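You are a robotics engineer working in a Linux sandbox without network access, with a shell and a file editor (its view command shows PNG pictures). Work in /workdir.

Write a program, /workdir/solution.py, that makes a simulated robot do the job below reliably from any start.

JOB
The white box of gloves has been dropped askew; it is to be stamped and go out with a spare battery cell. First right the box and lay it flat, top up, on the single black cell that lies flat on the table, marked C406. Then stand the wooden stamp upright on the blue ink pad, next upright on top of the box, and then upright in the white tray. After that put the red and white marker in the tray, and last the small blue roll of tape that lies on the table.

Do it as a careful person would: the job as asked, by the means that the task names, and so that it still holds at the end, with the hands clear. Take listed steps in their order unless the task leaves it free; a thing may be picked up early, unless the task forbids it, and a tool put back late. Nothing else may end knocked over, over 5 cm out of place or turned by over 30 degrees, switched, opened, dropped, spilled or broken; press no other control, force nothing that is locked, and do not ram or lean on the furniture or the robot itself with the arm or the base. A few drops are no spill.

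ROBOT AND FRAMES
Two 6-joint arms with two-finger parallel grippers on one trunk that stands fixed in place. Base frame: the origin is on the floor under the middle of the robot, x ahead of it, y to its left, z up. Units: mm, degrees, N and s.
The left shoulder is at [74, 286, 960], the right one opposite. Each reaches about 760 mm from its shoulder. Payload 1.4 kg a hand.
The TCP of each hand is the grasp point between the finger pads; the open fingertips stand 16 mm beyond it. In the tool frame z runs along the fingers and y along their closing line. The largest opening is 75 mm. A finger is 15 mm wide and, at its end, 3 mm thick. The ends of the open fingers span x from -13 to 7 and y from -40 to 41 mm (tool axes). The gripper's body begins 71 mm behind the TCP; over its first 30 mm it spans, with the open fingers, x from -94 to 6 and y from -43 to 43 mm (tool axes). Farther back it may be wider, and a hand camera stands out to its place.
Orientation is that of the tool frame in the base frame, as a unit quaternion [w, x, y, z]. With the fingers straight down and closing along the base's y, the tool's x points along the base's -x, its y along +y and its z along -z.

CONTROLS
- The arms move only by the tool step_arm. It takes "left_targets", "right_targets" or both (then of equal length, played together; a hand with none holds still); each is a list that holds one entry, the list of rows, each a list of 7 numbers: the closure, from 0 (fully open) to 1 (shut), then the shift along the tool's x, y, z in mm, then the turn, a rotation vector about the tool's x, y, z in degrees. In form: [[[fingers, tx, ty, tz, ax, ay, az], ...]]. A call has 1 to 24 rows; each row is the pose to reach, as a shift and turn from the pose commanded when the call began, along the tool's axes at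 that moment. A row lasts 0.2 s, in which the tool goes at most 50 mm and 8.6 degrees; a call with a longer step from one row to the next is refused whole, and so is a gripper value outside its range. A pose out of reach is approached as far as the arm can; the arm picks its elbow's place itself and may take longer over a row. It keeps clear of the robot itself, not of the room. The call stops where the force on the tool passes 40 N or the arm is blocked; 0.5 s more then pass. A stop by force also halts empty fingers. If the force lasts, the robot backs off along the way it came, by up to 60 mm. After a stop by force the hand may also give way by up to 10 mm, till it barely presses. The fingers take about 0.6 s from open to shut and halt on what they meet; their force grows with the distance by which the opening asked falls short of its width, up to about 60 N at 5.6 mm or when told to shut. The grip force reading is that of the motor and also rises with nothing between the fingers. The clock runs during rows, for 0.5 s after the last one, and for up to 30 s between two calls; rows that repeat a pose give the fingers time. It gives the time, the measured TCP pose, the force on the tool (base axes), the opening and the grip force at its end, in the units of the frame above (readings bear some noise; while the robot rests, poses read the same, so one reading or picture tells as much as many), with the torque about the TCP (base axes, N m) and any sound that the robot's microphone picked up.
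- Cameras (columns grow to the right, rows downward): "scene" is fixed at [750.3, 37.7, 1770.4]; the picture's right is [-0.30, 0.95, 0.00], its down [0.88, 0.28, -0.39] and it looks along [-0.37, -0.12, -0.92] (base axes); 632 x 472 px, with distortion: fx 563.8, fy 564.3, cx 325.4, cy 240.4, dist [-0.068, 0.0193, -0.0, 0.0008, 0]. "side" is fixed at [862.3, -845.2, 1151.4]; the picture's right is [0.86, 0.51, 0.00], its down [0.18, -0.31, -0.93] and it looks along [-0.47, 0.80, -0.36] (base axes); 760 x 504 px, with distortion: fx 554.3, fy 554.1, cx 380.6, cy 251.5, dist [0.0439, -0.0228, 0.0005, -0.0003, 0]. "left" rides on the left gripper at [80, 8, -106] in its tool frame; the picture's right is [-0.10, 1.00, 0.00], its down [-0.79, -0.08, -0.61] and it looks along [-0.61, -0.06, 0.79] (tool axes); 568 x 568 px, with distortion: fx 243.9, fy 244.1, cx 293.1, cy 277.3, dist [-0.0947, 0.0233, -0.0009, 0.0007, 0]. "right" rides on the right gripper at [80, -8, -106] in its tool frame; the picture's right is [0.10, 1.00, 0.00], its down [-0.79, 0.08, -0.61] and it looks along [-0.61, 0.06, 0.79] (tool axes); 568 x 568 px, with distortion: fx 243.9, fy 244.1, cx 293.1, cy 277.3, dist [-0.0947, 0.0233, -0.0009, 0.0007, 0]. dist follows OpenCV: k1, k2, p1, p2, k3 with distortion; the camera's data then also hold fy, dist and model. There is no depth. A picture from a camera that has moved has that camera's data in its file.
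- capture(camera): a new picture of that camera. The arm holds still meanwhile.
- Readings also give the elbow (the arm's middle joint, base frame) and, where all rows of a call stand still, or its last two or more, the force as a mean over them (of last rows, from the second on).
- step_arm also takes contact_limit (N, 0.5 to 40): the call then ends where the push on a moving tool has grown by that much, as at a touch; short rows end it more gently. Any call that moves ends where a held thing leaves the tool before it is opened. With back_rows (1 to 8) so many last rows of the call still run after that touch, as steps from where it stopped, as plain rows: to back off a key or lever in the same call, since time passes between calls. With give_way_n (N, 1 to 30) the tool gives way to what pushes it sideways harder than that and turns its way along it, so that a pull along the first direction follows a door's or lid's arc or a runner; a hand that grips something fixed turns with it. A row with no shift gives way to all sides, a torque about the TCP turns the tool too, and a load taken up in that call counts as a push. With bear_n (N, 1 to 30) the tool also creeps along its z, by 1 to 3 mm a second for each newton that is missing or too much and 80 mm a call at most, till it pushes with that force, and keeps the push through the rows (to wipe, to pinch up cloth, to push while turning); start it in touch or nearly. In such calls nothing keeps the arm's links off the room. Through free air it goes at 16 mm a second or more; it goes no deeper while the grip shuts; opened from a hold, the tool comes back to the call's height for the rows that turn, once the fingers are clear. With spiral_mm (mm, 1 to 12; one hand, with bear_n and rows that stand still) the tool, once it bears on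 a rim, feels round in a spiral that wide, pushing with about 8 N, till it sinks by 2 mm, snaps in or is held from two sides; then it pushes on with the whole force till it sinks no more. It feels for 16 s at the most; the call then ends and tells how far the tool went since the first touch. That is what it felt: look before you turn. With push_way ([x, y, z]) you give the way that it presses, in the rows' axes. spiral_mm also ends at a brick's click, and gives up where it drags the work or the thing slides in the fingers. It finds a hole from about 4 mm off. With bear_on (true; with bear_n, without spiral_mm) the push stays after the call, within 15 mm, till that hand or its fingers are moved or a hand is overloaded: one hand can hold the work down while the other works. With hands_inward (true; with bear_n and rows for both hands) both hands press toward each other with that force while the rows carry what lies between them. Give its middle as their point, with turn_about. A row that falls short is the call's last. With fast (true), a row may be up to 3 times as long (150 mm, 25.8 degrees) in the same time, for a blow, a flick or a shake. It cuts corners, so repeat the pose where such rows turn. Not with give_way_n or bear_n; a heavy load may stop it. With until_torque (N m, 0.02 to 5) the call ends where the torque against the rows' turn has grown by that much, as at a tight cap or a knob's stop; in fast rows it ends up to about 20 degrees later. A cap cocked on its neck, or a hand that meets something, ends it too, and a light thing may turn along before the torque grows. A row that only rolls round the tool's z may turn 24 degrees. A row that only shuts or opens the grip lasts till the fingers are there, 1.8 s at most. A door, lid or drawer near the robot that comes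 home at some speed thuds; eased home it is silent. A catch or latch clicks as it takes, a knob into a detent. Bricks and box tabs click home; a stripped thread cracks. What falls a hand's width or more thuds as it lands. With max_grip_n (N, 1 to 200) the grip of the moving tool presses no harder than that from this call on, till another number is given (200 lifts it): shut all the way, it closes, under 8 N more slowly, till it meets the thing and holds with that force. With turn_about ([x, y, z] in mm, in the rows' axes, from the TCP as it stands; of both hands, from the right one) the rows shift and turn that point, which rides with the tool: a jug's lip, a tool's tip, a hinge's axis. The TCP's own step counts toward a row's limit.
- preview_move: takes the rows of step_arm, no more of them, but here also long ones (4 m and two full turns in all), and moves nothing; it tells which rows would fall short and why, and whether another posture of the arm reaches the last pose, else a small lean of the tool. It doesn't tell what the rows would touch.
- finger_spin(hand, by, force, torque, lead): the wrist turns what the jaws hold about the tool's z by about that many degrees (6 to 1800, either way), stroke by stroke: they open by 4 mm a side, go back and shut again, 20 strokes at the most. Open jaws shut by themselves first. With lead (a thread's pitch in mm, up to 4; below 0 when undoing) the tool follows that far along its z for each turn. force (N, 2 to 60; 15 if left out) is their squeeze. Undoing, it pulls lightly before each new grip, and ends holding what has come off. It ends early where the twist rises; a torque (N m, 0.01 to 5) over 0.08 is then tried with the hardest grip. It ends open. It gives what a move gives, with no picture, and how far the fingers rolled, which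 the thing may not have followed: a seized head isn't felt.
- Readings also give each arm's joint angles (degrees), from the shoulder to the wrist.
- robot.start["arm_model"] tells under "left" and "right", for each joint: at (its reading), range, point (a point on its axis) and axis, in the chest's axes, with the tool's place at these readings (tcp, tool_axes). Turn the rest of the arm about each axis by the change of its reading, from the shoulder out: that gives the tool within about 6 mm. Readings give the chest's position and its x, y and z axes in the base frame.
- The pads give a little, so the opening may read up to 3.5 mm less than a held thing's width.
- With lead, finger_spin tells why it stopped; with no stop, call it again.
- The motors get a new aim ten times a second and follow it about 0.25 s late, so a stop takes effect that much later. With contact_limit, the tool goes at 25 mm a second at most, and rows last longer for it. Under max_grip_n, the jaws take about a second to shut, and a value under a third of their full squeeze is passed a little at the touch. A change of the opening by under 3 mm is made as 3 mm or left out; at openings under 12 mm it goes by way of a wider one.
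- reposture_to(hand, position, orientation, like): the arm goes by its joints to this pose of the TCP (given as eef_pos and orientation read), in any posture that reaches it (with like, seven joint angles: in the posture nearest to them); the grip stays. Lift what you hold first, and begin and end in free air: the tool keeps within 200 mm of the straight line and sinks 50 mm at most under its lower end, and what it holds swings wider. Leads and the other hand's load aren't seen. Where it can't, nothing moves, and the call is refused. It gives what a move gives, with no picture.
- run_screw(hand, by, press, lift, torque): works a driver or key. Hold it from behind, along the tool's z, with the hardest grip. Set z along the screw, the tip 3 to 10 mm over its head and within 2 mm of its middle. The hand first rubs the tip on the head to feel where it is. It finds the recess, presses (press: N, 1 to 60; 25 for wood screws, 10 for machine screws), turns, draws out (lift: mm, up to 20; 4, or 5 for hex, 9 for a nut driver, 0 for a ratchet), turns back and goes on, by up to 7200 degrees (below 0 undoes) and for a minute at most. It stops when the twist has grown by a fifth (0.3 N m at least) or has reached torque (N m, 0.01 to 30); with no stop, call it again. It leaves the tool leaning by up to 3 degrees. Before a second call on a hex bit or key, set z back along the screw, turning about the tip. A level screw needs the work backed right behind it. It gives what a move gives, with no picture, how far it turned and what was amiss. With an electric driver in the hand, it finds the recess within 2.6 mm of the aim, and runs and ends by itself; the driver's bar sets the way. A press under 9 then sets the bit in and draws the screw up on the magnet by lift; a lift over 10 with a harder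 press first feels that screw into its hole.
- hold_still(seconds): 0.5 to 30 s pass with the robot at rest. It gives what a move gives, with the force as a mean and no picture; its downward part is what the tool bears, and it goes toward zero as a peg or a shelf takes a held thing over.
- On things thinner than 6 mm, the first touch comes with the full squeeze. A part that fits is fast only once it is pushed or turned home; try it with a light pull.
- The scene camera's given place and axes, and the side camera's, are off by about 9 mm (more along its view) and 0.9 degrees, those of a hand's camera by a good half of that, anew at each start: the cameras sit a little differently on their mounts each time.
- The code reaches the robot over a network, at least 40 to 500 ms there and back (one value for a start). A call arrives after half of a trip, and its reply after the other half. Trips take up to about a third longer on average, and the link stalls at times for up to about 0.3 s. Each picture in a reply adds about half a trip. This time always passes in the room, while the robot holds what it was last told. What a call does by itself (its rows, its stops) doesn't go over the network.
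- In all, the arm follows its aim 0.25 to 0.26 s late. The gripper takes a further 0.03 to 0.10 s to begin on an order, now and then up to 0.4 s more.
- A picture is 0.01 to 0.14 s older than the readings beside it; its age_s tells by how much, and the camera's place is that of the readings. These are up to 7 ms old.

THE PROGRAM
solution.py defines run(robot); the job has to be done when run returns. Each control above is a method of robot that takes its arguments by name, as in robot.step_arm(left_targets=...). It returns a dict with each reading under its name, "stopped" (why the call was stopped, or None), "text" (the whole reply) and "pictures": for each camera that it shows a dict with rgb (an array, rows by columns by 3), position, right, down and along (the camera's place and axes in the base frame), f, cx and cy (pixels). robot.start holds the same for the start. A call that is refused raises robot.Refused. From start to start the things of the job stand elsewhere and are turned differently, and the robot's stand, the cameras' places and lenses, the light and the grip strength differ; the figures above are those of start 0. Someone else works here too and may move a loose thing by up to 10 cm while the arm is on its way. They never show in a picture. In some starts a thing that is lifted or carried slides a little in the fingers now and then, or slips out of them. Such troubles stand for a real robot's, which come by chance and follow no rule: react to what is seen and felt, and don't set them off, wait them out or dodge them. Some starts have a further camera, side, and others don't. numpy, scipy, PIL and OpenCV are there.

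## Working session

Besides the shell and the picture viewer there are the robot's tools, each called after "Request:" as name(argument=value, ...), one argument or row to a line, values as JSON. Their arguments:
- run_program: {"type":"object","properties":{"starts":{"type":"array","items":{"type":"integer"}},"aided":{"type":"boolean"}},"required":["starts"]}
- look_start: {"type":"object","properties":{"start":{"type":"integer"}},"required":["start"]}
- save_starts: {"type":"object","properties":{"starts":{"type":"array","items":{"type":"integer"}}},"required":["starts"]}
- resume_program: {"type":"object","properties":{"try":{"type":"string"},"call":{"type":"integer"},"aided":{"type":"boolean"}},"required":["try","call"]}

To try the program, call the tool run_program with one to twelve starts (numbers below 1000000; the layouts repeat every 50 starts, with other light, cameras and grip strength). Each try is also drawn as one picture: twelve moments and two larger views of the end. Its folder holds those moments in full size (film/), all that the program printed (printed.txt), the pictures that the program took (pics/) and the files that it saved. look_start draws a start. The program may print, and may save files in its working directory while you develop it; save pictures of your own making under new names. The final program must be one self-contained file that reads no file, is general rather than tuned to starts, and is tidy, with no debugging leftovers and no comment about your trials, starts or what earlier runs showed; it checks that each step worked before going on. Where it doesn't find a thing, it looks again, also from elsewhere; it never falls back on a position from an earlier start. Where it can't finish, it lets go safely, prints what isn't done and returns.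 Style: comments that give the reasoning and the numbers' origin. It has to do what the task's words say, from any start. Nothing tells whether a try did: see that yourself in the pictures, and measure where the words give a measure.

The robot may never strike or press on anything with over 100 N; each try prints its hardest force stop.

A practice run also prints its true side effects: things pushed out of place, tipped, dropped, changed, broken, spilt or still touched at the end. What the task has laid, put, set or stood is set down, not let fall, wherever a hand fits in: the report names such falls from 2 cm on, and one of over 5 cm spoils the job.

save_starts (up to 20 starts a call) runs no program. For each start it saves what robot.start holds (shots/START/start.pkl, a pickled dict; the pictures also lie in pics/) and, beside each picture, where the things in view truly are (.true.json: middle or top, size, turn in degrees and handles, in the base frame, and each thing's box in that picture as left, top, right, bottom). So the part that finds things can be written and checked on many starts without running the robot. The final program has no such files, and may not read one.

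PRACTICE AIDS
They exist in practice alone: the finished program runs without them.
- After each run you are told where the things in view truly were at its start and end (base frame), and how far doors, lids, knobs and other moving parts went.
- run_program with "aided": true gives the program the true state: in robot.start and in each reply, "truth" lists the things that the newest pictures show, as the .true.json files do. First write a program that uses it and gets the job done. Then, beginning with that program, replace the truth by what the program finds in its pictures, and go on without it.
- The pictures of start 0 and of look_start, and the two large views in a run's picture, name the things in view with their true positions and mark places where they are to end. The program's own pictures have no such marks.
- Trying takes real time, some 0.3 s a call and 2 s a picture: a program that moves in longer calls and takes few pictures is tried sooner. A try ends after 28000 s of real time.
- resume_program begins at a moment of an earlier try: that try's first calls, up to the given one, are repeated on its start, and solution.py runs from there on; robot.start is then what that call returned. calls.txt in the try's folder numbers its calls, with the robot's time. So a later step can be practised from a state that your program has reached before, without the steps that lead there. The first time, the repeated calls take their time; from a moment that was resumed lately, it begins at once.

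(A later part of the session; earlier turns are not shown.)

```bash
cd /workdir && ls && cat src/p1_geo.py src/p2_see.py
```

```text
body.py
cal.py
chk.py
core.py
crops.py
dev.py
e1.py
e2.py
e3.py
e4.py
e5.py
e6.py
e7.py
fing.pkl
fing.py
fit0.pkl
fit0.py
fit1.py
fit2.py
fit3.py
fr.py
gap.py
harness.py
kin.py
lib0.py
mk.sh
mont.py
mv.py
o1.txt
o2.txt
ob.py
pics
prof.py
rep.py
runs
shape_obs.pkl
shots
show.py
show2.py
solution.py
src
src_v1
src_v2
st1.py
st2.py
st3.py
start0
summ.py
sweep.pkl
sweep.py
t1.py
t10.py
t11.py
t12.py
t13.py
t14.py
t15.py
t16.py
t17.py
t18.py
t19.py
t2.py
t20.py
t21.py
t22.py
t23.py
t24.py
t25.py
t26.py
t27.py
t28.py
t3.py
t4.py
t5.py
t6.py
t7.py
t8.py
t9.py
top.py
tr.py
unwarp.py
v
vis0.py
zoom.py
"""Lays the box of gloves on the cell, stamps it, and clears the stamp, marker and tape into the tray.

The things are known by shape and colour, and their outlines are fitted to the pictures.
One Kalman filter holds their poses together with the errors of the cameras and of the arms'
readings, so every picture also teaches where the fingers truly are.  Grasps, set-downs and
ways are chosen by trying many of them against a model of the hand and of the table's things.

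Units are mm and degrees.  A pose is a 4 x 4 matrix; most functions take whole arrays of them.
"""
import itertools

import cv2
import numpy as np
from scipy.spatial import ConvexHull
from scipy.spatial.transform import Rotation

X, Y, Z = np.eye(3)


# ---------------------------------------------------------------- poses

def shift(p):
    p = np.asarray(p, float)
    T = np.zeros(p.shape[:-1] + (4, 4)) + np.eye(4)
    T[..., :3, 3] = p
    return T


def turn(axis, degrees=1.):
    """The turn by the rotation vector axis * degrees (Rodrigues' formula)."""
    v = np.radians(np.asarray(axis, float) * np.asarray(degrees, float)[..., None])
    a = np.linalg.norm(v, axis=-1)[..., None, None] / np.pi
    K = np.cross(np.eye(3), v[..., None, :])
    T = shift(0 * v)
    T[..., :3, :3] += np.sinc(a) * K + np.sinc(a / 2) ** 2 / 2 * (K @ K)
    return T


def inverse(T):
    out = shift(-(T[..., None, :3, 3] @ T[..., :3, :3])[..., 0, :])
    out[..., :3, :3] = np.swapaxes(T[..., :3, :3], -1, -2)
    return out


def carry(T, points):
    """Points given in the frame T, in T's parent frame."""
    return points @ np.swapaxes(T[..., :3, :3], -1, -2) + T[..., None, :3, 3]


def nudge(T, step):
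    """T shifted by step[:3] and turned about its own origin by step[3:], both in the parent's axes."""
    step = np.asarray(step, float)
    out = turn(step[..., 3:]) @ T
    out[..., :3, 3] = T[..., :3, 3] + step[..., :3]
    return out


def between(A, B):
    """The step for which nudge(A, step) is B."""
    return np.r_[B[:3, 3] - A[:3, 3], Rotation.from_matrix(B[:3, :3] @ A[:3, :3].T).as_rotvec(degrees=True)]


def length(v):
    return np.linalg.norm(v, axis=-1)


def unit(v):
    return v / np.maximum(length(v), 1e-9)[..., None]


def grid(*axes):
    """Every combination of the axes' values, one in a row."""
    return np.array(list(itertools.product(*axes)), float)


def heading(T):
    return np.degrees(np.arctan2(T[..., 1, 0], T[..., 0, 0]))


def lean(T):
    """The angle between the frame's z and the vertical."""
    return np.degrees(np.arccos(np.clip(T[..., 2, 2], -1, 1)))


# ---------------------------------------------------------------- the arms

# The links and joint ranges are those of robot.start["arm_model"]; the left arm mirrors the right.
SIDE = {'right': 1, 'left': -1}
UPPER_ARM, FOREARM, WRIST_LINK = 264., np.hypot(245, 60), 74.
ELBOW_OFFSET = np.degrees(np.arctan2(60, 245))
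TCP_FROM_WRIST = np.array([44., 0, 166.3])
JOINT_MIN = np.array([-148., -88, 2, -88, 2, -118])
JOINT_MAX = np.array([173., 118, 175, 88, 178, 118])
# How the joints' readings trail their aims: degrees for friction, and for each millimetre of the box's lever.
FRICTION = np.array([.25, .8, .25, .3, .3, .35])
SOFTNESS = np.array([0, .0031, .0032, .024, .021, .025])
AHEAD = turn(Y, 90)     # fingers pointing ahead, closing along y, camera below


def arm_base(side):
    return np.array([60., -300. * side, 960.])


def forward(side, q):
    """The tool's pose at joint angles q, and the shoulder, elbow and two wrist points."""
    q = np.moveaxis(np.asarray(q, float), -1, 0)
    swivel = turn(Z, side * q[0])
    points = [arm_base(side) + 20 * swivel[..., :3, 0]]
    for link, angle in ((UPPER_ARM, q[1]), (FOREARM, q[1] + q[2] - ELBOW_OFFSET), (WRIST_LINK, q[1] + q[2] + q[3])):
        angle = np.radians(angle)[..., None]
        points.append(points[-1] + link * (swivel[..., :3, 0] * np.sin(angle) + Z * np.cos(angle)))
    wrist = swivel @ turn(Y, q[1] + q[2] + q[3] - 90) @ turn(Z, side * (90 - q[4])) @ turn(X, side * q[5])
    return shift(points[-1]) @ wrist @ AHEAD @ shift(TCP_FROM_WRIST), points


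def joints_for(side, T):
    """The joint angles for the tool pose T; a pose too far away comes out with the elbow straight."""
    wrist = T[..., :3, 3] - T[..., :3, :3] @ TCP_FROM_WRIST - arm_base(side)
    swivel = np.degrees(np.arctan2(wrist[..., 1], wrist[..., 0]))
    M = turn(Z, -swivel) @ T @ AHEAD.T
    pitch = np.arctan2(-M[..., 2, 0], M[..., 0, 0])
    out = length(wrist[..., :2]) - 20 - WRIST_LINK * np.cos(pitch)
    up = wrist[..., 2] + WRIST_LINK * np.sin(pitch)
    bend = np.arccos(np.clip((out ** 2 + up ** 2 - UPPER_ARM ** 2 - FOREARM ** 2) / (2 * UPPER_ARM * FOREARM), -1, 1))
    shoulder = np.degrees(np.arctan2(out, up) - np.arctan2(FOREARM * np.sin(bend), UPPER_ARM + FOREARM * np.cos(bend)))
    elbow = np.degrees(bend) + ELBOW_OFFSET
    yaw = np.degrees(np.arcsin(np.clip(M[..., 1, 0], -1, 1)))
    roll = np.degrees(np.arctan2(-M[..., 1, 2], M[..., 1, 1]))
    return np.stack([side * swivel, shoulder, elbow, np.degrees(pitch) + 90 - shoulder - elbow,
                     90 - side * yaw, side * roll], -1)


def joint_room(q):
    """Degrees to the nearest joint limit.  The last 14 degrees of elbow bend give only 4 mm of
    reach, so they don't count, and the rest counts half."""
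    return np.minimum(np.minimum(q - JOINT_MIN, JOINT_MAX - q).min(-1), (q[..., 2] - ELBOW_OFFSET - 14) / 2)


def raised(side, q, height):
    """The joint angles for the tool that much higher, and drawn in as far as it takes to keep the elbow bent."""
    inward = -np.arange(0, 200, 5)[:, None] * turn(Z, side * q[0])[:3, 0]
    higher = joints_for(side, shift(height * Z + inward) @ forward(side, q)[0])
    return np.clip(higher[np.argmax(higher[:, 2] > min(q[2], 40) - 1)], JOINT_MIN + 3, JOINT_MAX - 3)


def bending(side, q, hold):
    """The degrees by which the box's weight pulls the joints down; `hold` is the tool's pose in its frame."""
    boxes = forward(side, q[..., None, :] + np.eye(7, 6, -1))[0] @ inverse(hold)[..., None, :, :]
    heights = (boxes @ [0, 0, 33, 1])[..., 2]
    return SOFTNESS * np.degrees(heights[..., :1] - heights[..., 1:])


def tool_pose(hand, reply):
    """The TCP's pose as a reply reads it."""
    T = shift(reply[hand + '_eef_pos'])
    T[:3, :3] = Rotation.from_quat(np.roll(reply[hand + '_orientation'], -1)).as_matrix()
    return T


# A finger is a pointed plate with a straight edge at x = 8.  Rows: z, the x of its slanting edge,
# its thickness; measured in the hand cameras' pictures.
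FINGER = np.array([[16.5, 5, .5], [13.8, -1, 1.2], [10.3, -7.5, 2.5], [-.4, -17.5, 4.3], [-13, -24.7, 6.5],
                   [-32, -37.5, 14.5], [-41, -50, 18.5], [-52, -80, 23.3], [-58, -94, 23.5], [-70, -94, 24]])


def _finger_points():
    """Points on a finger's edges and across its back, so close that no corner passes between them."""
    along = np.r_[0, np.cumsum(length(np.diff(FINGER[:, :2], axis=0)))]
    points = []
    for z, edge, thick in np.array([np.interp(np.linspace(0, along[-1], 21), along, c) for c in FINGER.T]).T:
        points += [(edge, 0, z), (8, 0, z)] + [(x, thick, z) for x in np.linspace(edge, 8, int((8 - edge) / 22) + 2)]
    return np.array(points)


FINGER_POINTS = _finger_points()


def arm_balls(side, q):
    """Balls (centres, radii) that cover the gripper's body, its motor and camera, the wrist and the arm."""
    T, (shoulder, elbow, wrist, last) = forward(side, q)
    body = np.vstack([np.c_[grid((-80, -56, -32, -8), (-29, 0, 29), [-86]), np.full(12, 17)],
                      [(-44, 0, z, 32) for z in (-112, -135, -158, -180)], [(-82, y, -107, 20) for y in (-8, 8)],
                      [(x, -8 * side, -118, 9) for x in (0, 16, 32, 48, 64)], [(88, -8 * side, -116, 19)]])
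    across = turn(Z, side * np.asarray(q)[..., 0])[..., :3, 1]
    motor = np.cross(unit(last - wrist), across)      # the wrist's yaw motor stands out this way
    arm = [last + 62 * motor, (last + wrist) / 2 + 20 * motor, wrist]
    arm += [a + (b - a) * k for a, b in ((wrist, elbow), (elbow, shoulder)) for k in np.arange(1, 7) / 6]
    return np.concatenate([carry(T, body[:, :3]), np.stack(arm, -2)], -2), np.r_[body[:, 3], np.full(len(arm), 39)]


# ---------------------------------------------------------------- shapes

# What sets an outline's inside off from its outside.  An outline that is MAYBE_DARK may also be missing.
WOOD, RED, BLUE, LIGHT, DARK, ANY, WHITE, MAYBE_DARK = range(8)


def cuboid(xs, ys, zs):
    return grid(xs, ys, zs)


def lathe(profile, sides=16):
    """Corner points of a round body about z; the profile lists (z, radius)."""
    a = np.arange(sides) * 2 * np.pi / sides
    return np.vstack([np.c_[r * np.cos(a), r * np.sin(a), np.full(sides, z)] for z, r in profile])


class Solid:
    """A convex body: its corners and the planes that bound it."""

    def __init__(self, corners):
        self.corners = np.asarray(corners, float)
        self.planes = np.unique(ConvexHull(self.corners).equations.round(4), axis=0)

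    def entry(self, eye, points):
        """At which fraction of the way from the eye to each point the ray enters (inf: it misses)."""
        height = self.planes[:, :3] @ eye + self.planes[:, 3]
        sink = (eye - points) @ self.planes[:, :3].T
        t = height / np.where(abs(sink) < 1e-9, 1e-9, sink)
        enter, leave = np.where(sink > -1e-9, t, 0).max(1), np.where(sink > -1e-9, np.inf, t).min(1)
        return np.where(enter < leave, enter, np.inf)


def outline(corners, tone, face=None):
    """Samples, at most 5 mm apart, along the edges of a convex body.

    A sample shows when exactly one of the two planes beside it faces the camera, that is on the
    silhouette.  With a face (given by its normal) only that face's edges are taken, and they show
    whenever it does.  Columns: point, direction, both planes, length, tone.
    """
    corners = np.asarray(corners, float)
    hull = ConvexHull(corners)
    rows = []
    for i, k in np.ndindex(hull.neighbors.shape):
        j = hull.neighbors[i, k]
        one, other = hull.equations[i], hull.equations[j]
        if one[:3] @ other[:3] > .9999 or (j < i if face is None else one[:3] @ face < .99):
            continue
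        a, b = corners[np.delete(hull.simplices[i], k)]
        n = int(np.ceil(length(b - a) / 5))
        rows += [np.r_[a + (b - a) * (m + .5) / n, unit(np.cross(one[:3], other[:3])), one,
                       other if face is None else [0, 0, 0, -1], length(b - a) / n, tone] for m in range(n)]
    return np.array(rows)


class Shape:
    """A kind of thing: solids to keep clear of, and outlines to look for.  Its origin is the middle of its foot.

    period: the turn about the vertical after which it looks the same.
    plain: all of one colour, so that no edge shows where it overlaps itself.
    pitch: how closely a search has to try it; thin lines need a fine one.
    falls: the turns into the other ways in which it can lie or lean.
    """

    def __init__(self, solids, outlines, period=180, plain=False, pitch=12, falls=()):
        self.solids = [Solid(s) for s in solids]
        self.corners = np.vstack(solids)
        self.edges = np.vstack(outlines)
        self.period, self.plain, self.pitch = period, plain, pitch
        self.rests = [np.eye(4)]
        for T in falls:
            low, high = (limit(carry(T, self.corners), 0) for limit in (np.min, np.max))
            self.rests.append(shift(-np.r_[(low + high)[:2] / 2, low[2]]) @ T)


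def _shapes():
    """The sizes are the things' own, taken from close pictures."""
    box = cuboid((-107, 107), (-61, 61), (0, 66))
    label = cuboid((-95.5, 95.5), (-61, 61), (13, 52.6))      # printed on one of its long sides
    cell = cuboid((-91, 91), (-58, 58), (0, 45))       # its terminals stand 6 mm out of one long side
    tray = cuboid((-100, 100), (-75, 75), (0, 40))
    walls = [cuboid((-100, 100), (s * 70, s * 75), (0, 40)) for s in (-1, 1)]
    walls += [cuboid((s * 95, s * 100), (-75, 75), (0, 40)) for s in (-1, 1)]
    # The pad's origin is under the ink; its open lid lies flat on the +y side.
    ink, case, lid = (cuboid((-51, 51), (-32, 32), (0, 14.5)), cuboid((-54, 54), (-35.5, 36), (0, 16)),
                      cuboid((-54, 54), (36, 108), (0, 9)))
    foot = cuboid((-30.4, 30.4), (-14.2, 14.2), (6, 16))     # the wood less its rounded edges; the rubber is under it
    neck = lathe([(16, 8.4), (37, 6.8)], 12)
    knob = lathe([(37, 6.8), (55, 13.8), (60.5, 15.4), (69, 14.4), (74.5, 9), (78, 1.5)], 18)
    cap, barrel, plug = (carry(shift(8.8 * Z) @ turn(Y, 90), lathe([(a, r), (b, r)], 14))
                         for a, b, r in ((20, 66.8, 8.6), (-60.2, 18.7, 8.6), (-68.1, -60.2, 8.3)))
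    tape, core = lathe([(0, 31), (19, 31)], 24), lathe([(0, 20.5), (19, 20.5)], 24)
    # The console is found by its red stop button and the end of the panel around it; the rest is seldom in view.
    button, panel = lathe([(69, 16), (75, 17), (78, 15)]), outline(cuboid((-51, 90), (-29, 319), (0, 42)), LIGHT, Z)
    console = [cuboid((-54, 93), (-33, 323), (0, 42)), cuboid((-18, 70), (-47, -33), (0, 6)),
               lathe([(42, 21), (79, 21)], 8), cuboid((-20, 25), (35, 300), (42, 72))]
    return {
        'box': Shape([box], [outline(box, WHITE, Z), outline(box, ANY)]
                     + [outline(label, MAYBE_DARK, face) for face in (Y, -Y)]),
        'pad': Shape([case, lid], [outline(ink, BLUE, Z), outline(np.vstack([case, lid]), DARK)], 360),
        'stamp': Shape([foot, neck, knob], [outline(part, WOOD) for part in (foot, neck, knob)], plain=True,
                       falls=[turn(X, 90), turn(Y, 106)]),
        'marker': Shape([cap, barrel, plug], [outline(cap, RED), outline(barrel, LIGHT), outline(plug, RED)], 360,
                        falls=[turn(Y, 20), turn(Y, -20)]),       # with one end on the tray's rim
        'tape': Shape([tape], [outline(tape, BLUE), outline(core, LIGHT, Z)], 1, falls=[turn(Y, 40), turn(Y, 90)]),
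        'console': Shape(console, [outline(button, RED), panel[panel[:, 1] < 60]], 1),
        'cell': Shape([cell * [1, 1.09, 1]], [outline(cell, DARK), outline(cell, MAYBE_DARK, Z)]),
        'tray': Shape(walls, [outline(tray, LIGHT, Z), outline(tray * [.965, .952, 1], MAYBE_DARK, Z)], pitch=5),
    }


def _finger_shape(sign):
< truncated lines 387-666 >
... for c in zip(*columns)]

    def coarse_fit(self, picture, edges):
        """Brings the outlines within a few pixels of their edges: a cross-entropy search over the
        eight directions in which the state's uncertainty moves them most."""
        pixels, normals, tone, span, J = self.linearise(picture, edges)
        some = self.random.choice(len(span), 250, p=np.sqrt(span) / np.sqrt(span).sum())
        pixels, normals, tone, J = pixels[some], normals[some], tone[some], J[some]
        root = np.linalg.cholesky(self.P)
        ways = root @ np.linalg.svd((J @ root).reshape(-1, len(root)), full_matrices=False)[2][:8].T
        mean, spread = np.zeros(8), 1.4 ** 2 * np.eye(8)
        for _ in range(12):
            trials = self.random.multivariate_normal(mean, spread, 700)
            moved = np.moveaxis(J @ ways @ trials.T, 2, 0)
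            scatter = np.median(length(moved - moved.mean(0)))
            if scatter < 1.2:
                break
            score = picture.contrast(pixels + moved, normals, tone, np.clip(scatter / 2, 2, 8)).mean(1)
            best = trials[np.argsort(.002 * (trials ** 2).sum(1) - score)[:30]]
            mean, spread = best.mean(0), .8 * np.cov(best.T) + .15 * spread
        self.x = self.x + ways @ mean

    def fit(self, picture, names, start=None):
        """Updates the state from the outlines of these things, beginning at `start` or with a coarse search.

        For each thing of which enough is in view it gives the support, that is the share of the
        outline which lies on an edge of the right tone, and the outline's length in pixels.
        """
        prior = self.x
        self.x = prior if start is None else start
        for reach in (None, 5, 3, 2, 2) if start is None else (3, 2, 2):
            if reach != 2:
                edges = {name: self.visible_edges(picture, name) for name in names}
                edges = {name: rows for name, rows in edges.items() if len(rows) > 7}
            if not edges:
                self.x = prior
                return {}, {}
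            if reach is None:
                self.coarse_fit(picture, edges)
                continue
            pixels, normals, tone, span, J = self.linearise(picture, edges)
            J = np.einsum('nk,nkp->np', normals, J)
            offset, clear = picture.nearest_edges(pixels, normals, tone, reach)
            origin = self.x
            for _ in range(4):
                # Neighbouring samples err alike: 30 pixels of edge count as one measurement, good to 0.7 pixels.
                miss = offset - J @ (self.x - origin)
                weight = clear * span / 30 / .7 ** 2 / (1 + (miss / (reach / 3)) ** 2)
                gain = np.eye(len(prior)) + self.P @ J.T @ (weight[:, None] * J)
                self.x = prior + np.linalg.solve(gain, self.P @ J.T @ (weight * (offset + J @ (origin - prior))))
        P = np.linalg.solve(gain, self.P)
        self.P = (P + P.T) / 2
        owner = np.repeat(np.arange(len(edges)), [len(rows) for rows in edges.values()])
        hit = span * clear * (abs(miss) < 1.5)
        spans, hits = np.bincount(owner, np.where(tone == MAYBE_DARK, hit, span)), np.bincount(owner, hit)
        kept = [(name, k) for k, name in enumerate(edges) if spans[k] > 40]
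        return {name: hits[k] / spans[k] for name, k in kept}, {name: spans[k] for name, k in kept}

    # -- searching

    def floor_under(self, name, places):
        """The height on which a thing would rest at these places (x, y)."""
        z = np.full(len(places), TABLE_Z)
        for other, (a, b, top) in RESTS_ON.get(name, {}).items():
            if other in self.lying():
                T = self.pose(other)
                z = np.maximum(z, (abs((places - T[:2, 3]) @ T[:2, :2]) < (a, b)).all(1) * (T[2, 3] + top))
        return z

    def mask_for(self, picture, name):
        """The pixels that belong to the robot and to other things, except those that this one may rest on."""
        into_camera = inverse(self.camera(picture))
        others = [key for key in list(self.anchor) + FINGERS if key != name and key not in RESTS_ON.get(name, ())]
        bodies = [carry(self.pose(key), solid.corners) for key in others for solid in SHAPES[key].solids]
        ball = lathe([(-.9, .5), (0, 1.05), (.9, .5)], 8)
        bodies += [centre + radius * ball for hand in SIDE for centre, radius in zip(*self.balls(hand))]
        masked = np.zeros(picture.size[::-1], 'u1')
        for corners in bodies:
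            seen = carry(into_camera, corners)
            if seen[:, 2].min() > 20:
                cv2.fillConvexPoly(masked, cv2.convexHull(picture.project(seen).round().astype('i4')), 1)
        return cv2.dilate(masked, np.ones((7, 7), 'u1')) > 0

    def likeness(self, picture, edges, poses, reach, masked):
        """0 to 1 for each pose: how well the outline would fit the picture there."""
        into_camera, scores = inverse(self.camera(picture)), []
        for batch in np.array_split(poses, len(poses) // 300 + 1):
            view = Outline(picture, edges, into_camera @ batch)
            u, v = np.moveaxis(np.clip(view.pixels, 0, picture.size - 1).astype(int), 2, 0)
            open_span = view.span * view.framed * ~masked[v, u]
            seen = (open_span * picture.contrast(view.pixels, view.normals, view.tone, reach)).sum(1)
            # A part that can't be seen counts a third as much as one that is missing.
            scores.append(seen / ((2 * open_span.sum(1) + view.span.sum(1)) / 3 + 1e-6))
        return np.concatenate(scores)

    def search(self, picture, name, near, radius, rest):
        """Up to three poses that fit, the best first; anywhere on the table or within the radius of a place.
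        `rest` is the way in which the thing is taken to lie."""
        shape, into_camera, masked = SHAPES[name], inverse(self.camera(picture)), self.mask_for(picture, name)
        places = grid(*(np.arange(low, high, shape.pitch) for low, high in WORK_AREA))
        if near is not None:
            places = places[length(places - near[:2]) < radius]
        if name != 'console' and 'console' in self.anchor:
            places = places[(places > self.pose('console')[:2, 3] + TABLE_CORNER).all(1)]
        places = np.c_[places, self.floor_under(name, places)]
        middles = carry(into_camera, places + [0, 0, shape.edges[0, 2]])
        pixels = picture.project(middles)
        keep = picture.shows(pixels, -20) & (middles[:, 2] > 60)
        if not keep.any():
            return []
        scale = picture.focal[0] / np.median(middles[keep, 2])      # pixels for a millimetre
        tone = int(shape.edges[0, 15])
        if tone in (WOOD, RED, BLUE):
            # Only places with the thing's own colour close by are worth trying.
            away = cv2.distanceTransform(((picture.maps[0][tone] < .2) | masked).astype('u1'), cv2.DIST_L2, 3)
            u, v = np.clip(pixels, 0, picture.size - 1).astype(int).T
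            keep &= away[v, u] * middles[:, 2] / picture.focal[0] < (35 if name in ('marker', 'stamp') else 25)
        if not keep.any():
            return []
        size = length(shape.edges[:, :2]).max()
        step = np.degrees(1.9 * shape.pitch / max(size, 45))
        period = 360 if lean(rest) else shape.period
        poses = (shift(places[keep])[:, None] @ turn(Z, np.arange(0, period, step)) @ rest).reshape(-1, 4, 4)
        scores = self.likeness(picture, shape.edges[::len(shape.edges) // 50], poses,
                               np.clip(.7 * shape.pitch * scale, 1.5, 9), masked)
        # The best few are refined by ever smaller random steps.
        poses = scattered(shape, poses, scores, 1.5 * shape.pitch)
        for step in shape.pitch * np.array([.5, .35, .25, .15, .1]):
            spread = [step, step, 0, 0, 0, np.degrees(step / size) * (period > 1)]
            trials = nudge(poses[:, None], self.random.normal(size=(len(poses), 30, 6)) * spread)
            trials[:, 0] = poses
            scores = self.likeness(picture, shape.edges[::3], trials.reshape(-1, 4, 4), np.clip(step * scale, 1.5, 9),
                                   masked).reshape(len(poses), -1)
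            poses, scores = trials[np.arange(len(poses)), scores.argmax(1)], scores.max(1)
        # Clutter scores about 0.2; so does the tray, as long as the box hides most of it.
        good = scores > (.15 if name == 'tray' else .28)
        return scattered(shape, poses[good], scores[good], 30)[:3]

    # -- taking in a picture

    def saved(self):
        return self.x.copy(), self.P.copy(), dict(self.anchor), dict(self.holder)

    def restore(self, state):
        self.x, self.P, self.anchor, self.holder = state[0].copy(), state[1].copy(), dict(state[2]), dict(state[3])

    def best_fit(self, picture, names, least):
        """Fits several times if need be, as the coarse search can go astray, and gives the supports.
        The update is dropped unless the best support reaches `least`."""
        before = self.saved()
        best = -1, before, {}
        for attempt in range(6):
            support, spans = self.fit(picture, names)
            mean = np.average(list(support.values()), weights=np.sqrt(list(spans.values()))) if support else 0
            if mean > best[0]:
                best = mean, self.saved(), support
            self.restore(before)
            if best[0] > .75 - .04 * attempt or not support:
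                break
        if max(best[2].values(), default=0) < least:
            return {}
        self.restore(best[1])
        return best[2]

    def try_out(self, picture, name, T):
        """The pose and the support that a thing gets if it is fitted from T on."""
        before = self.saved()
        self.put(name, T)
        support, T = self.fit(picture, [name], self.x)[0].get(name, 0), self.pose(name)
        support *= self.clearness(picture, name) > .3       # a short piece of outline fits anywhere
        self.restore(before)
        return T, support

    def find(self, picture, name, old, everywhere):
        """A pose for the thing that fits clearly better than its old support, or None."""
        near, radius = (None, 0) if everywhere else (self.pose(name)[:3, 3], 40 if old > FOUND else 130)
        rests = SHAPES[name].rests
        if name == 'box' and 'tray' not in self.anchor:
            rests = [shift(40 * Z)]       # it was dropped onto the tray, which it mostly hides
        if name == 'tray' and everywhere:       # its thin outline would fit too many other edges
            if 'box' not in self.anchor:
                return None
            near, radius = (self.pose('tray')[:3, 3], 130) if name in self.anchor else (self.pose('box')[:3, 3], 70)
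        best, needed = None, max(FOUND, old + .2)
        for rest in rests:
            for T in self.search(picture, name, near, radius, rest) if needed < .9 else ():
                T, support = self.try_out(picture, name, T)
                # A later find is less likely, and a fallen thing has more freedom to fit, so they must fit better.
                if support > needed + .1 * (best is not None or lean(rest) > 0):
                    best, needed = T, support
        return best

    def clearness(self, picture, name):
        """The share of a thing's outline that is in view; a plain thing always hides a third of it itself."""
        T, shape = inverse(self.camera(picture)) @ self.pose(name), SHAPES[name]
        seen, whole = (Outline(picture, rows, T).span for rows in (self.visible_edges(picture, name), shape.edges))
        return seen.sum() / max(whole.sum(), 1) * (1.5 if shape.plain else 1)

    def exposed(self, picture, name):
        """Whether the view is so good that a bad fit means that the thing is not there.  A hand's camera
        sees far things too small and flat for that."""
        far = length((self.camera(picture) - self.pose(name))[:3, 3]) > (700 if name in ('box', 'cell') else 420)
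        return name != 'console' and not (far and picture.camera in SIDE) and self.clearness(picture, name) > .55

    def follow(self, picture, name):
        """Fits a thing in a hand and gives its support.  It is taken to have slid only if that fits clearly better."""
        before, best = self.saved(), (-1, None)
        for share in (.05, 1, 2.5):
            self.restore(before)
            self.loosen(name, share * SLID)
            support = self.best_fit(picture, [name], .4).get(name, 0)
            if support > best[0] + .15:
                best = support, self.saved()
            if best[0] > SURE:
                break
        self.restore(best[1])
        return best[0]

    def observe(self, picture, seek=()):
        """Updates everything from one picture, and gives the support of each thing in view.

        A thing that doesn't fit is searched for around its old place, since someone may have moved
        it; the things in `seek` are searched for on the whole table.
        """
        hand = picture.camera
        if hand in SIDE:
            # The picture's own pose is newer than the last reading: the arm may have been settling.
            self.arm_at(hand, picture.given @ inverse(self.mount[hand]))
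            self.best_fit(picture, [(hand, -1), (hand, 1)], .5)
        for name in self.lying():
            self.loosen(name, CREEP)
        before = self.saved()
        support = self.best_fit(picture, self.lying(), .65)
        exposed = [name for name in support if self.exposed(picture, name)]
        moved = {}
        # Where nothing fits a hand's picture, it is not known where its camera is.
        for name in THINGS if support or hand not in SIDE else ():
            old = max(support.get(name, 0), 0 if name in exposed else self.trust[name])
            if not self.holder.get(name) and old < SURE and (name in seek or name in exposed):
                T = self.find(picture, name, old, name in seek)
                if T is not None:
                    moved[name] = T
                    self.put(name, T)
        misfits = [name for name, share in support.items() if share < .4 and name not in moved]
        if moved or misfits:
            # The wrong outlines may have pulled at the rest, so the picture is taken in anew without them.
            fitted = self.x
            self.restore(before)
            for name, T in moved.items():
                self.put(name, T)
            support.update(self.fit(picture, [name for name in self.lying() if name not in misfits], fitted)[0])
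        for name, share in support.items():
            # A glimpse of an outline changes the trust in its place less than a full view.
            if name in moved:
                self.trust[name] = share
            elif name in exposed or share > self.trust[name]:
                self.trust[name] += min(self.clearness(picture, name), .8) * (share - self.trust[name])
        for name in self.anchor:
            if self.holder[name]:
                support[name] = self.follow(picture, name)
        return support
```

```bash
cd /workdir && cat src/p3_plan.py
```

```text
# ---------------------------------------------------------------- keeping clear

# The robot's shelf, its mast and the feet of its arms, as the fixed cameras show them.
TRUNK = [Solid(cuboid((-60, 180), (-400, 400), (853, 893))), Solid(cuboid((-45, 45), (-45, 45), (893, 1600)))]
TRUNK += [Solid(lathe([(-67, 45), (45, 45)], 8) + arm_base(side)) for side in (-1, 1)]
FINGERTIP = np.array([6.5, 0, 16.5])
TOO_RISKY = 4       # about 2 mm of overlap at the fingertips, to which the soft arm gives way


class Room:
    """What one arm has to keep clear of, as the world is known now; the other arm is parked aside."""

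    def __init__(self, world, hand, handled=None, carried=False):
        self.world, self.hand, self.side = world, hand, SIDE[hand]
        solids = {name: SHAPES[name].solids for name in world.lying() if not (carried and name == handled)}
        if handled == 'box' and 'tray' in solids:
            # Level fingers could pass its thin walls unnoticed, between the points that stand for them.
            solids['tray'] = [Solid(SHAPES['tray'].corners)]
        # The stamp topples and the marker rolls at a touch, so they get a margin.
        margins = {'stamp': 10, 'marker': 4, handled: 0}
        self.obstacles = [(world.pose(name), solids[name], margins.get(name, 0)) for name in solids]
        self.obstacles += [(np.eye(4), [solid], 0) for solid in TRUNK]
        if 'console' in world.anchor:
            self.obstacles += [(world.pose('console'), [solid], 0) for solid in FIXTURE]

    def risk(self, points, radii, error):
        """For each set of balls: every obstacle adds 1 if they touch it, and e times less for each
        `error` of room that is left."""
        sets, spots = points.shape[:-1], np.ascontiguousarray(points.reshape(-1, 3).T, 'f4')
        radii, error = (np.broadcast_to(np.float32(a), sets).ravel() for a in (radii, error))
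        worst = [((spots[2] - TABLE_Z - radii) / error).reshape(sets).min(-1)]
        for T, solids, margin in self.obstacles:
            corners, into = np.vstack([solid.corners for solid in solids]).astype('f4'), inverse(T).astype('f4')
            local = into[:3, :3] @ spots + into[:3, 3:]
            # The gap to a box around all its solids is good enough for what is far from it.
            gap = np.maximum(corners.min(0)[:, None] - local, local - corners.max(0)[:, None]).max(0)
            close = np.flatnonzero(gap < radii + margin + 6 * error)
            gap[close] = np.min([(solid.planes[:, :3] @ local[:, close] + solid.planes[:, 3:]).max(0)
                                 for solid in solids], 0)
            worst.append(((gap - radii - margin) / error).reshape(sets).min(-1))
        return np.exp(-np.maximum(worst, -8)).sum(0)

    def arm_risk(self, q, opening, load=np.empty((0, 3)), slack=0):
        """The risk at joint readings q, with a load given by points in the tool's frame."""
        q = q + self.world.part((self.hand, 'joints'), None)
        T = forward(self.side, q)[0]
        finger = FINGER_POINTS + opening / 2 * Y
        points = np.vstack([finger, finger * [1, -1, 1], load])
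        centres, radii = arm_balls(self.side, q)
        centres, radii = centres[..., :-3, :], np.r_[np.zeros(len(points)), radii[:-3]]    # not those at the shoulder
        points = np.concatenate([carry(T, points), centres], -2)
        # After a close look the fingertips are good to 1.5 mm, and the hand's attitude to 1.2 degrees.
        away = length(points - carry(T, FINGERTIP[None]))[0]
        error = 1.5 + slack + .02 * np.minimum(away, 250)
        return self.risk(points + self.world.part((self.hand, 'base'), None), radii, error)

    def reach_cost(self, poses):
        """Joint readings for stances, and what it costs that they are near the joints' limits or near a
        pose that has gone wrong."""
        q = self.world.reading_for(self.hand, poses)
        room = joint_room(q).min(-1)
        cost = np.where(room > 1.5, 3 * np.exp(-np.maximum(room, 0) / 4), np.inf)
        for T in (T for hand, T in self.world.troubles if hand == self.hand):
            cost += 4 * np.exp(-length(carry(poses[:, 0] - T, np.array([FINGERTIP, (-94, 0, -70)]))).max(-1) / 20)
        return q, cost

    def touch_cost(self, q, opening, slack=0):
        """For sets of joint readings: 4 for the worst risk of 1."""
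        risk = self.arm_risk(q.reshape(-1, 6), opening, slack=slack).reshape(q.shape[:-1]).max(-1)
        return np.where(risk < TOO_RISKY, 4 * risk, np.inf)

    def route(self, start, goal, opening, load=np.empty((0, 3))):
        """Joint readings to pass on the way to the goal, joined by straight lines in joint space;
        None if every way tried runs into something."""
        def leg_cost(a, b):
            travel = joint_travel(self.side, a, b)
            steps = np.linspace(a, b, int(travel / 15) + 2)
            # On its way the arm strays a few millimetres more than where it is watched.
            risk = self.arm_risk(steps, opening, load, slack=2.5)
            return np.inf if risk.max() > limit else travel * (1 / 300 + risk.mean() / 4)

        limit = max(1, 1.2 * self.arm_risk(np.array([start, goal]), opening, load, slack=2.5).max())
        ups, downs = ([(above, leg_cost(q, above))
                       for above in [q] + [raised(self.side, q, height) for height in (30, 70, 130, 200)]]
                      for q in (start, goal))
        ways = [(up + leg_cost(a, b) + down, [a, b]) for i, (a, up) in enumerate(ups)
                for j, (b, down) in enumerate(downs) if up + down < np.inf and (abs(i - j) < 2 or i * j == 0)]
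        if not any(cost < np.inf for cost, _ in ways) and not len(load):
            middle = np.array([0., 10, 85, 75, 90, 0])      # high and close to the robot, fingers down
            ways = [(up + leg_cost(a, middle) + leg_cost(middle, b) + down, [a, middle, b])
                    for a, up in ups for b, down in downs if up + down < np.inf]
        cost, stops = min(ways, key=lambda way: way[0], default=(np.inf, None))
        if cost == np.inf:
            return None
        return [q for q in stops if q is not start and q is not goal] + [goal]


def joint_travel(side, a, b):
    """About how far the hand goes between two sets of joint angles; a degree of turn counts as 4 mm."""
    T = forward(side, np.linspace(a, b, 7))[0]
    cosine = (np.einsum('nij,nij->n', T[1:, :3, :3], T[:-1, :3, :3]) - 1) / 2
    return 6 * max(length(np.diff(T[:, :3, 3], axis=0)).max(), 4 * np.degrees(np.arccos(min(cosine.min(), 1))))


# ---------------------------------------------------------------- grasps and set-downs

HOVER = 55 * Z      # high enough for the open fingers to pass over what they are to take


class Grasps:
    """Ways to take a thing, as arrays with one entry for each.

    hold: the tool's pose in the thing's frame.
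    way_out: the shift in the thing's frame that frees the fingers; None if they leave upward.
    """

    def __init__(self, hold, cost, width, opening, way_out=None):
        self.hold, self.cost, self.width, self.opening, self.way_out = hold, cost, width, opening, way_out

    def stand_off(self, T, index):
        """The shift that frees the fingers from the thing at T."""
        if self.way_out is None:
            return HOVER + 0 * T[..., :3, 3]
        return (T[..., :3, :3] @ self.way_out[index][..., None])[..., 0]


def _from_above(middle, headings, tilts, contacts, width, opening):
    """Grasps with a level closing line, about which the fingers lean; leaning is what lengthens the reach.
    contacts: where the thing's middle may lie between the pads, the better place first."""
    a, tilt, k = grid(headings, tilts, range(len(contacts))).T
    hold = shift(middle) @ turn(Z, a) @ turn(Y, 90 - tilt) @ AHEAD @ shift(-np.array(contacts)[k.astype(int)])
    return Grasps(hold, (tilt / 65) ** 2 + 2 * k, width, opening)


def _pinches():
    """Only the box's 66 mm of height fit between the fingers, so it is pinched by top and bottom,
    with level fingers, somewhere along an edge that stands free."""
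    holds, ways, pitches = [], [], []
    for facing, half_length, half_width in ((0, 107, 61), (90, 61, 107), (180, 107, 61), (270, 61, 107)):
        across = half_width - np.r_[8, 14, 20, 28:half_width:16]
        u, depth, skew, roll, pitch = grid(np.r_[across, -across], (17, 21, 26, 34), range(-60, 61, 10), (-90, 90),
                                           (0, 3, 6)).T
        tip = turn(Z, facing) @ shift(np.c_[depth - half_length, u, 0 * u + 33]) @ turn(Z, skew)
        # Pitching down a little keeps the wrist off the table; the pads' friction holds the box at that angle.
        holds.append(tip @ shift(-10 * X) @ turn(Y, pitch) @ shift(10 * X) @ turn(X, roll) @ AHEAD @ shift(-FINGERTIP))
        ways.append(-(depth[:, None] + 14) * turn(Z, facing)[:3, 0])
        pitches.append(pitch)
    hold, way_out, pitch = (np.concatenate(a) for a in (holds, ways, pitches))
    # The box's 4 N pry the jaws apart the harder, the shorter the pads' hold is along the lever.
    pad = grid(np.arange(-34, 8, 3), [0], np.arange(-26, 17, 3))
    pad = carry(hold, pad[pad[:, 0] > np.interp(-pad[:, 2], -FINGER[:, 0], FINGER[:, 1])])[..., :2]
    inside = (abs(pad) < (105, 59)).all(-1)
    middle = (pad * inside[..., None]).sum(1) / np.maximum(inside.sum(1), 1)[:, None]
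    along = np.einsum('npk,nk->np', pad - middle[:, None], unit(middle))
    extent = np.sqrt(12 * (along ** 2 * inside).sum(1) / np.maximum(inside.sum(1), 1))
    prying = 4 * length(middle) / np.maximum(extent, 1)
    freed = ~(abs(pad + way_out[:, None, :2]) < (115, 69)).all(-1).any(-1)
    keep = freed & (prying < 36)        # the grip has about 60 N
    return Grasps(hold[keep], ((prying / 24) ** 3 + (pitch / 8) ** 2)[keep], 66, 75, way_out[keep])


# The marker, the tape and a fallen stamp are so low that only the fingers' tips get below their middle.
GRASPS = {'box': _pinches(),
          'stamp': _from_above(62 * Z, range(0, 360, 15), (-55, -48, -20, 0, 15, 30, 40, 50, 60, 68, 75),
                               [(-3, 0, -2), (1, 0, 7)], 31, 56),
          'marker': _from_above(9 * Z, (0, 180), range(-40, 61, 5), [(3.5, 0, 10)], 17, 42),
          'tape': _from_above(10.5 * Z, range(0, 360, 10), (0, 10, 20, 30, 38, 46, 54), [(3, 0, 10)], 62, 75)}


# Where things go in the tray, in the order in which they come: spots as (to the left, away from the robot),
# and the room wanted around them.  The marker lies aslant, so that the left arm can lean along it.
BERTHS = {'stamp': ([(-62, -28)], 0), 'marker': (np.linspace((35, -50), (-50, 50), 9), 18), 'tape': ([(52, 22)], 40)}


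def set_downs(world, name, goal):
    """Poses in which the thing may end, in the goal's frame, and what each costs."""
    if goal == 'cell':
        spots = grid(range(-24, 25, 6), range(-24, 25, 6), range(0, 360, 10))
        x, y, a = spots[length(spots[:, :2]) < 27].T
        cost = (x ** 2 + y ** 2) / 18 ** 2 + np.sqrt(abs(np.sin(np.radians(a))))     # squarely on it is tidiest
    elif goal == 'pad':
        # Turned by 20 degrees, the stamp's 62 x 32 mm still fit on the 96 x 58 mm of ink.
        x, y, a = grid((-10, 0, 10), [0], (-20, -10, 0, 10, 20, 160, 170, 180, 190, 200)).T
        cost = (x / 20) ** 2 + (np.sin(np.radians(a)) / .5) ** 2
    elif goal == 'box':
        x, y, a = grid(range(-45, 46, 15), range(-24, 25, 12), range(0, 360, 15)).T
        cost = (x / 40) ** 2 + (y / 25) ** 2
    elif goal == 'free spot':
        x, y, a = grid((-15, 0, 15), (-15, 0, 15), range(0, 360, 15)).T
        cost = (x ** 2 + y ** 2) / 20 ** 2
    else:
        x, y, a = grid(range(-72, 73, 8), range(-48, 49, 8), range(0, 360, 15)).T
        T = world.pose('tray')
        berths = {key: np.array(spots) * np.sign([T[1, 0], T[0, 1]]) for key, (spots, _) in BERTHS.items()}
        cost = (length(np.c_[x, y] - berths[name].mean(0)) / 30) ** 2
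        points = carry(shift(np.c_[x, y, 0 * x]) @ turn(Z, a), surface(name))[..., :2]
        for later in list(BERTHS)[list(BERTHS).index(name) + 1:]:
            gap = length(points[:, :, None] - berths[later]).min((1, 2)) - BERTHS[later][1]
            cost += 3 * np.exp(-np.maximum(gap, -6) / 6)
        keep = (cost < 14) & (abs(points) < (91, 66)).all((1, 2))
        x, y, a, cost = x[keep], y[keep], a[keep], cost[keep]
    return shift(np.c_[x, y, 0 * x + rest_height(name, goal)]) @ turn(Z, a), cost


def surface(name):
    """Some 80 points that stand for a thing while it is carried."""
    edges = SHAPES[name].edges
    return edges[::len(edges) // 80 + 1, :3]


def stance(T, stand_off):
    """The poses that the tool passes around a grasp or a set-down at T."""
    return np.stack([T, shift(stand_off / 2) @ T, shift(stand_off) @ T, shift(HOVER) @ T], -3)


def strain_cost(side, q, hold):
    """The box's weight keeps the TCP under its aim.  Friction adds some 12 mm to that, and an arm that
    rests 80 mm off its aim counts as blocked.  That aim, too, should lie within the joints' limits."""
    aim = q - bending(side, q, hold)
    sunk = length((forward(side, aim)[0] - forward(side, q)[0])[..., :3, 3])
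    return np.exp((sunk - 60) / 5) + np.maximum(-joint_room(aim), 0) / 2


def best_pairs(world, hand, name, goal, index, hold, cost):
    """Pairs these grasps (by their index in GRASPS, hold and cost) with set-downs.  Gives the best few as
    (cost, position in index, set-down in the goal's frame)."""
    grasps, room = GRASPS[name], Room(world, hand, name, carried=True)
    local, end_cost = set_downs(world, name, goal)
    ends = world.pose(goal) @ local
    # The thing's lowest 9 mm are left out, as it is meant to touch its support.
    body = np.maximum(surface(name), [-np.inf, -np.inf, 9])
    end_cost = end_cost + 5 * np.minimum(room.risk(carry(ends, body), 0, 2.5), 8)
    total = (cost[:, None] + end_cost).ravel()
    starts = world.reading_for(hand, world.pose(name) @ hold)
    order, found = np.argsort(total), []
    for batch in np.array_split(order, len(order) // 4000 + 1):
        # What follows only adds to the costs, so it ends once no pair can beat the best.
        bound = min([pair[0] for pair in found], default=np.inf)
        if total[batch[0]] > bound:
            break
        g, e = np.divmod(batch, len(ends))
        q, extra = room.reach_cost(stance(ends[e] @ hold[g], grasps.stand_off(ends[e], index[g])))
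        so_far = total[batch] + extra + (abs(q[:, 0] - starts[g]).max(-1) / (70 if name == 'box' else 200)) ** 2
        if name == 'box':
            so_far += strain_cost(SIDE[hand], q[:, -1], hold[g])
        keep = np.argsort(so_far)[:min(500, (so_far < bound).sum())]
        if len(keep):
            # Under the box the hand comes down up to 4 mm beside its aim.
            costs = so_far[keep] + room.touch_cost(q[keep], grasps.opening, slack=1.5 * (name == 'box'))
            found += [(c, g[k], local[e[k]]) for c, k in zip(costs, keep) if c < np.inf]
    return sorted(found, key=lambda pair: pair[0])[:40]


def pick_costs(world, hand, name, index):
    """What it costs to take the thing, as it lies now, with each of these grasps."""
    grasps, room, T = GRASPS[name], Room(world, hand, name), world.pose(name)
    poses = stance(T @ grasps.hold[index], grasps.stand_off(T, index))
    q, cost = room.reach_cost(poses)
    keep = np.flatnonzero(cost < np.inf)
    for batch in np.array_split(keep, len(keep) // 500 + 1) if len(keep) else ():
        cost[batch] += room.touch_cost(q[batch, :3], grasps.opening)
        if name == 'box':
            cost[batch] += strain_cost(SIDE[hand], q[batch, -1], grasps.hold[index[batch]])
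    return cost + grasps.cost[index]


def plan(world, name, goal):
    """The best way to bring the thing to its goal, as (cost, hand, index of the grasp, set-down), or None."""
    grasps, options = GRASPS[name], []
    for hand in SIDE:
        cost = pick_costs(world, hand, name, np.arange(len(grasps.cost)))
        index = np.argsort(cost)[:min(200, (cost < np.inf).sum())]
        if len(index):
            options += [(c, hand, index[k], end)
                        for c, k, end in best_pairs(world, hand, name, goal, index, grasps.hold[index], cost[index])]
    for option in sorted(options, key=lambda option: option[0])[:12]:
        _, hand, k, end = option
        start, stop = (world.reading_for(hand, shift(HOVER) @ T @ grasps.hold[k])
                       for T in (world.pose(name), world.pose(goal) @ end))
        load = carry(inverse(grasps.hold[k]), surface(name))
        if Room(world, hand, name, carried=True).route(start, stop, grasps.width, load):
            return option
    return None


def swept_by(world, option):
    """Points that the arm and the box take up in this way of moving the box."""
    _, hand, k, end = option
    grasps, ends = GRASPS['box'], np.array([world.pose('box'), world.pose('cell') @ end])
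    tools = stance(ends @ grasps.hold[k], grasps.stand_off(ends, k))
    parts = (arm_balls(SIDE[hand], world.reading_for(hand, tools))[0], carry(tools, FINGER_POINTS),
             carry(ends, surface('box')))
    return np.vstack([part.reshape(-1, 3) for part in parts])


def in_the_way(world, option):
    """The small thing that makes moving the box much riskier than it need be, and the points from
    which to keep it; None if there is none."""
    state, present = world.saved(), [name for name in SMALL if name in world.anchor]
    world.anchor = {name: T for name, T in world.anchor.items() if name not in present}
    bare = plan(world, 'box', 'cell')
    world.restore(state)
    if bare is None or not present or option and option[0] < bare[0] + 3:
        return None
    swept = swept_by(world, bare)
    return min(present, key=lambda name: length(carry(world.pose(name), surface(name))[:, None] - swept).min()), swept


def free_spot(world, name, avoid=np.empty((0, 3))):
    """A place for the thing with room around it, near the middle of where both hands reach."""
    spots = grid(range(300, 521, 10), range(-300, 301, 10), [TABLE_Z + 40])
    # Between the things that are on it, there surely is table.
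    sides = ConvexHull([world.pose(other)[:2, 3] for other in world.anchor]).equations
    outside = np.maximum((spots[:, :2] @ sides[:, :2].T + sides[:, 2]).max(1), 0)
    points = np.vstack([avoid] + [carry(world.pose(other), np.vstack([SHAPES[other].corners, surface(other)]))
                                  for other in world.lying() if other != name])
    room = np.array([length(points - spot).min() for spot in spots])
    cost = outside / 5 + np.exp((130 - room) / 25) + (length(spots[:, :2] - [400, 0]) / 200) ** 2
    cost[world.floor_under('stamp', spots[:, :2]) > TABLE_Z] = np.inf
    return shift(spots[cost.argmin()] - 40 * Z)
```

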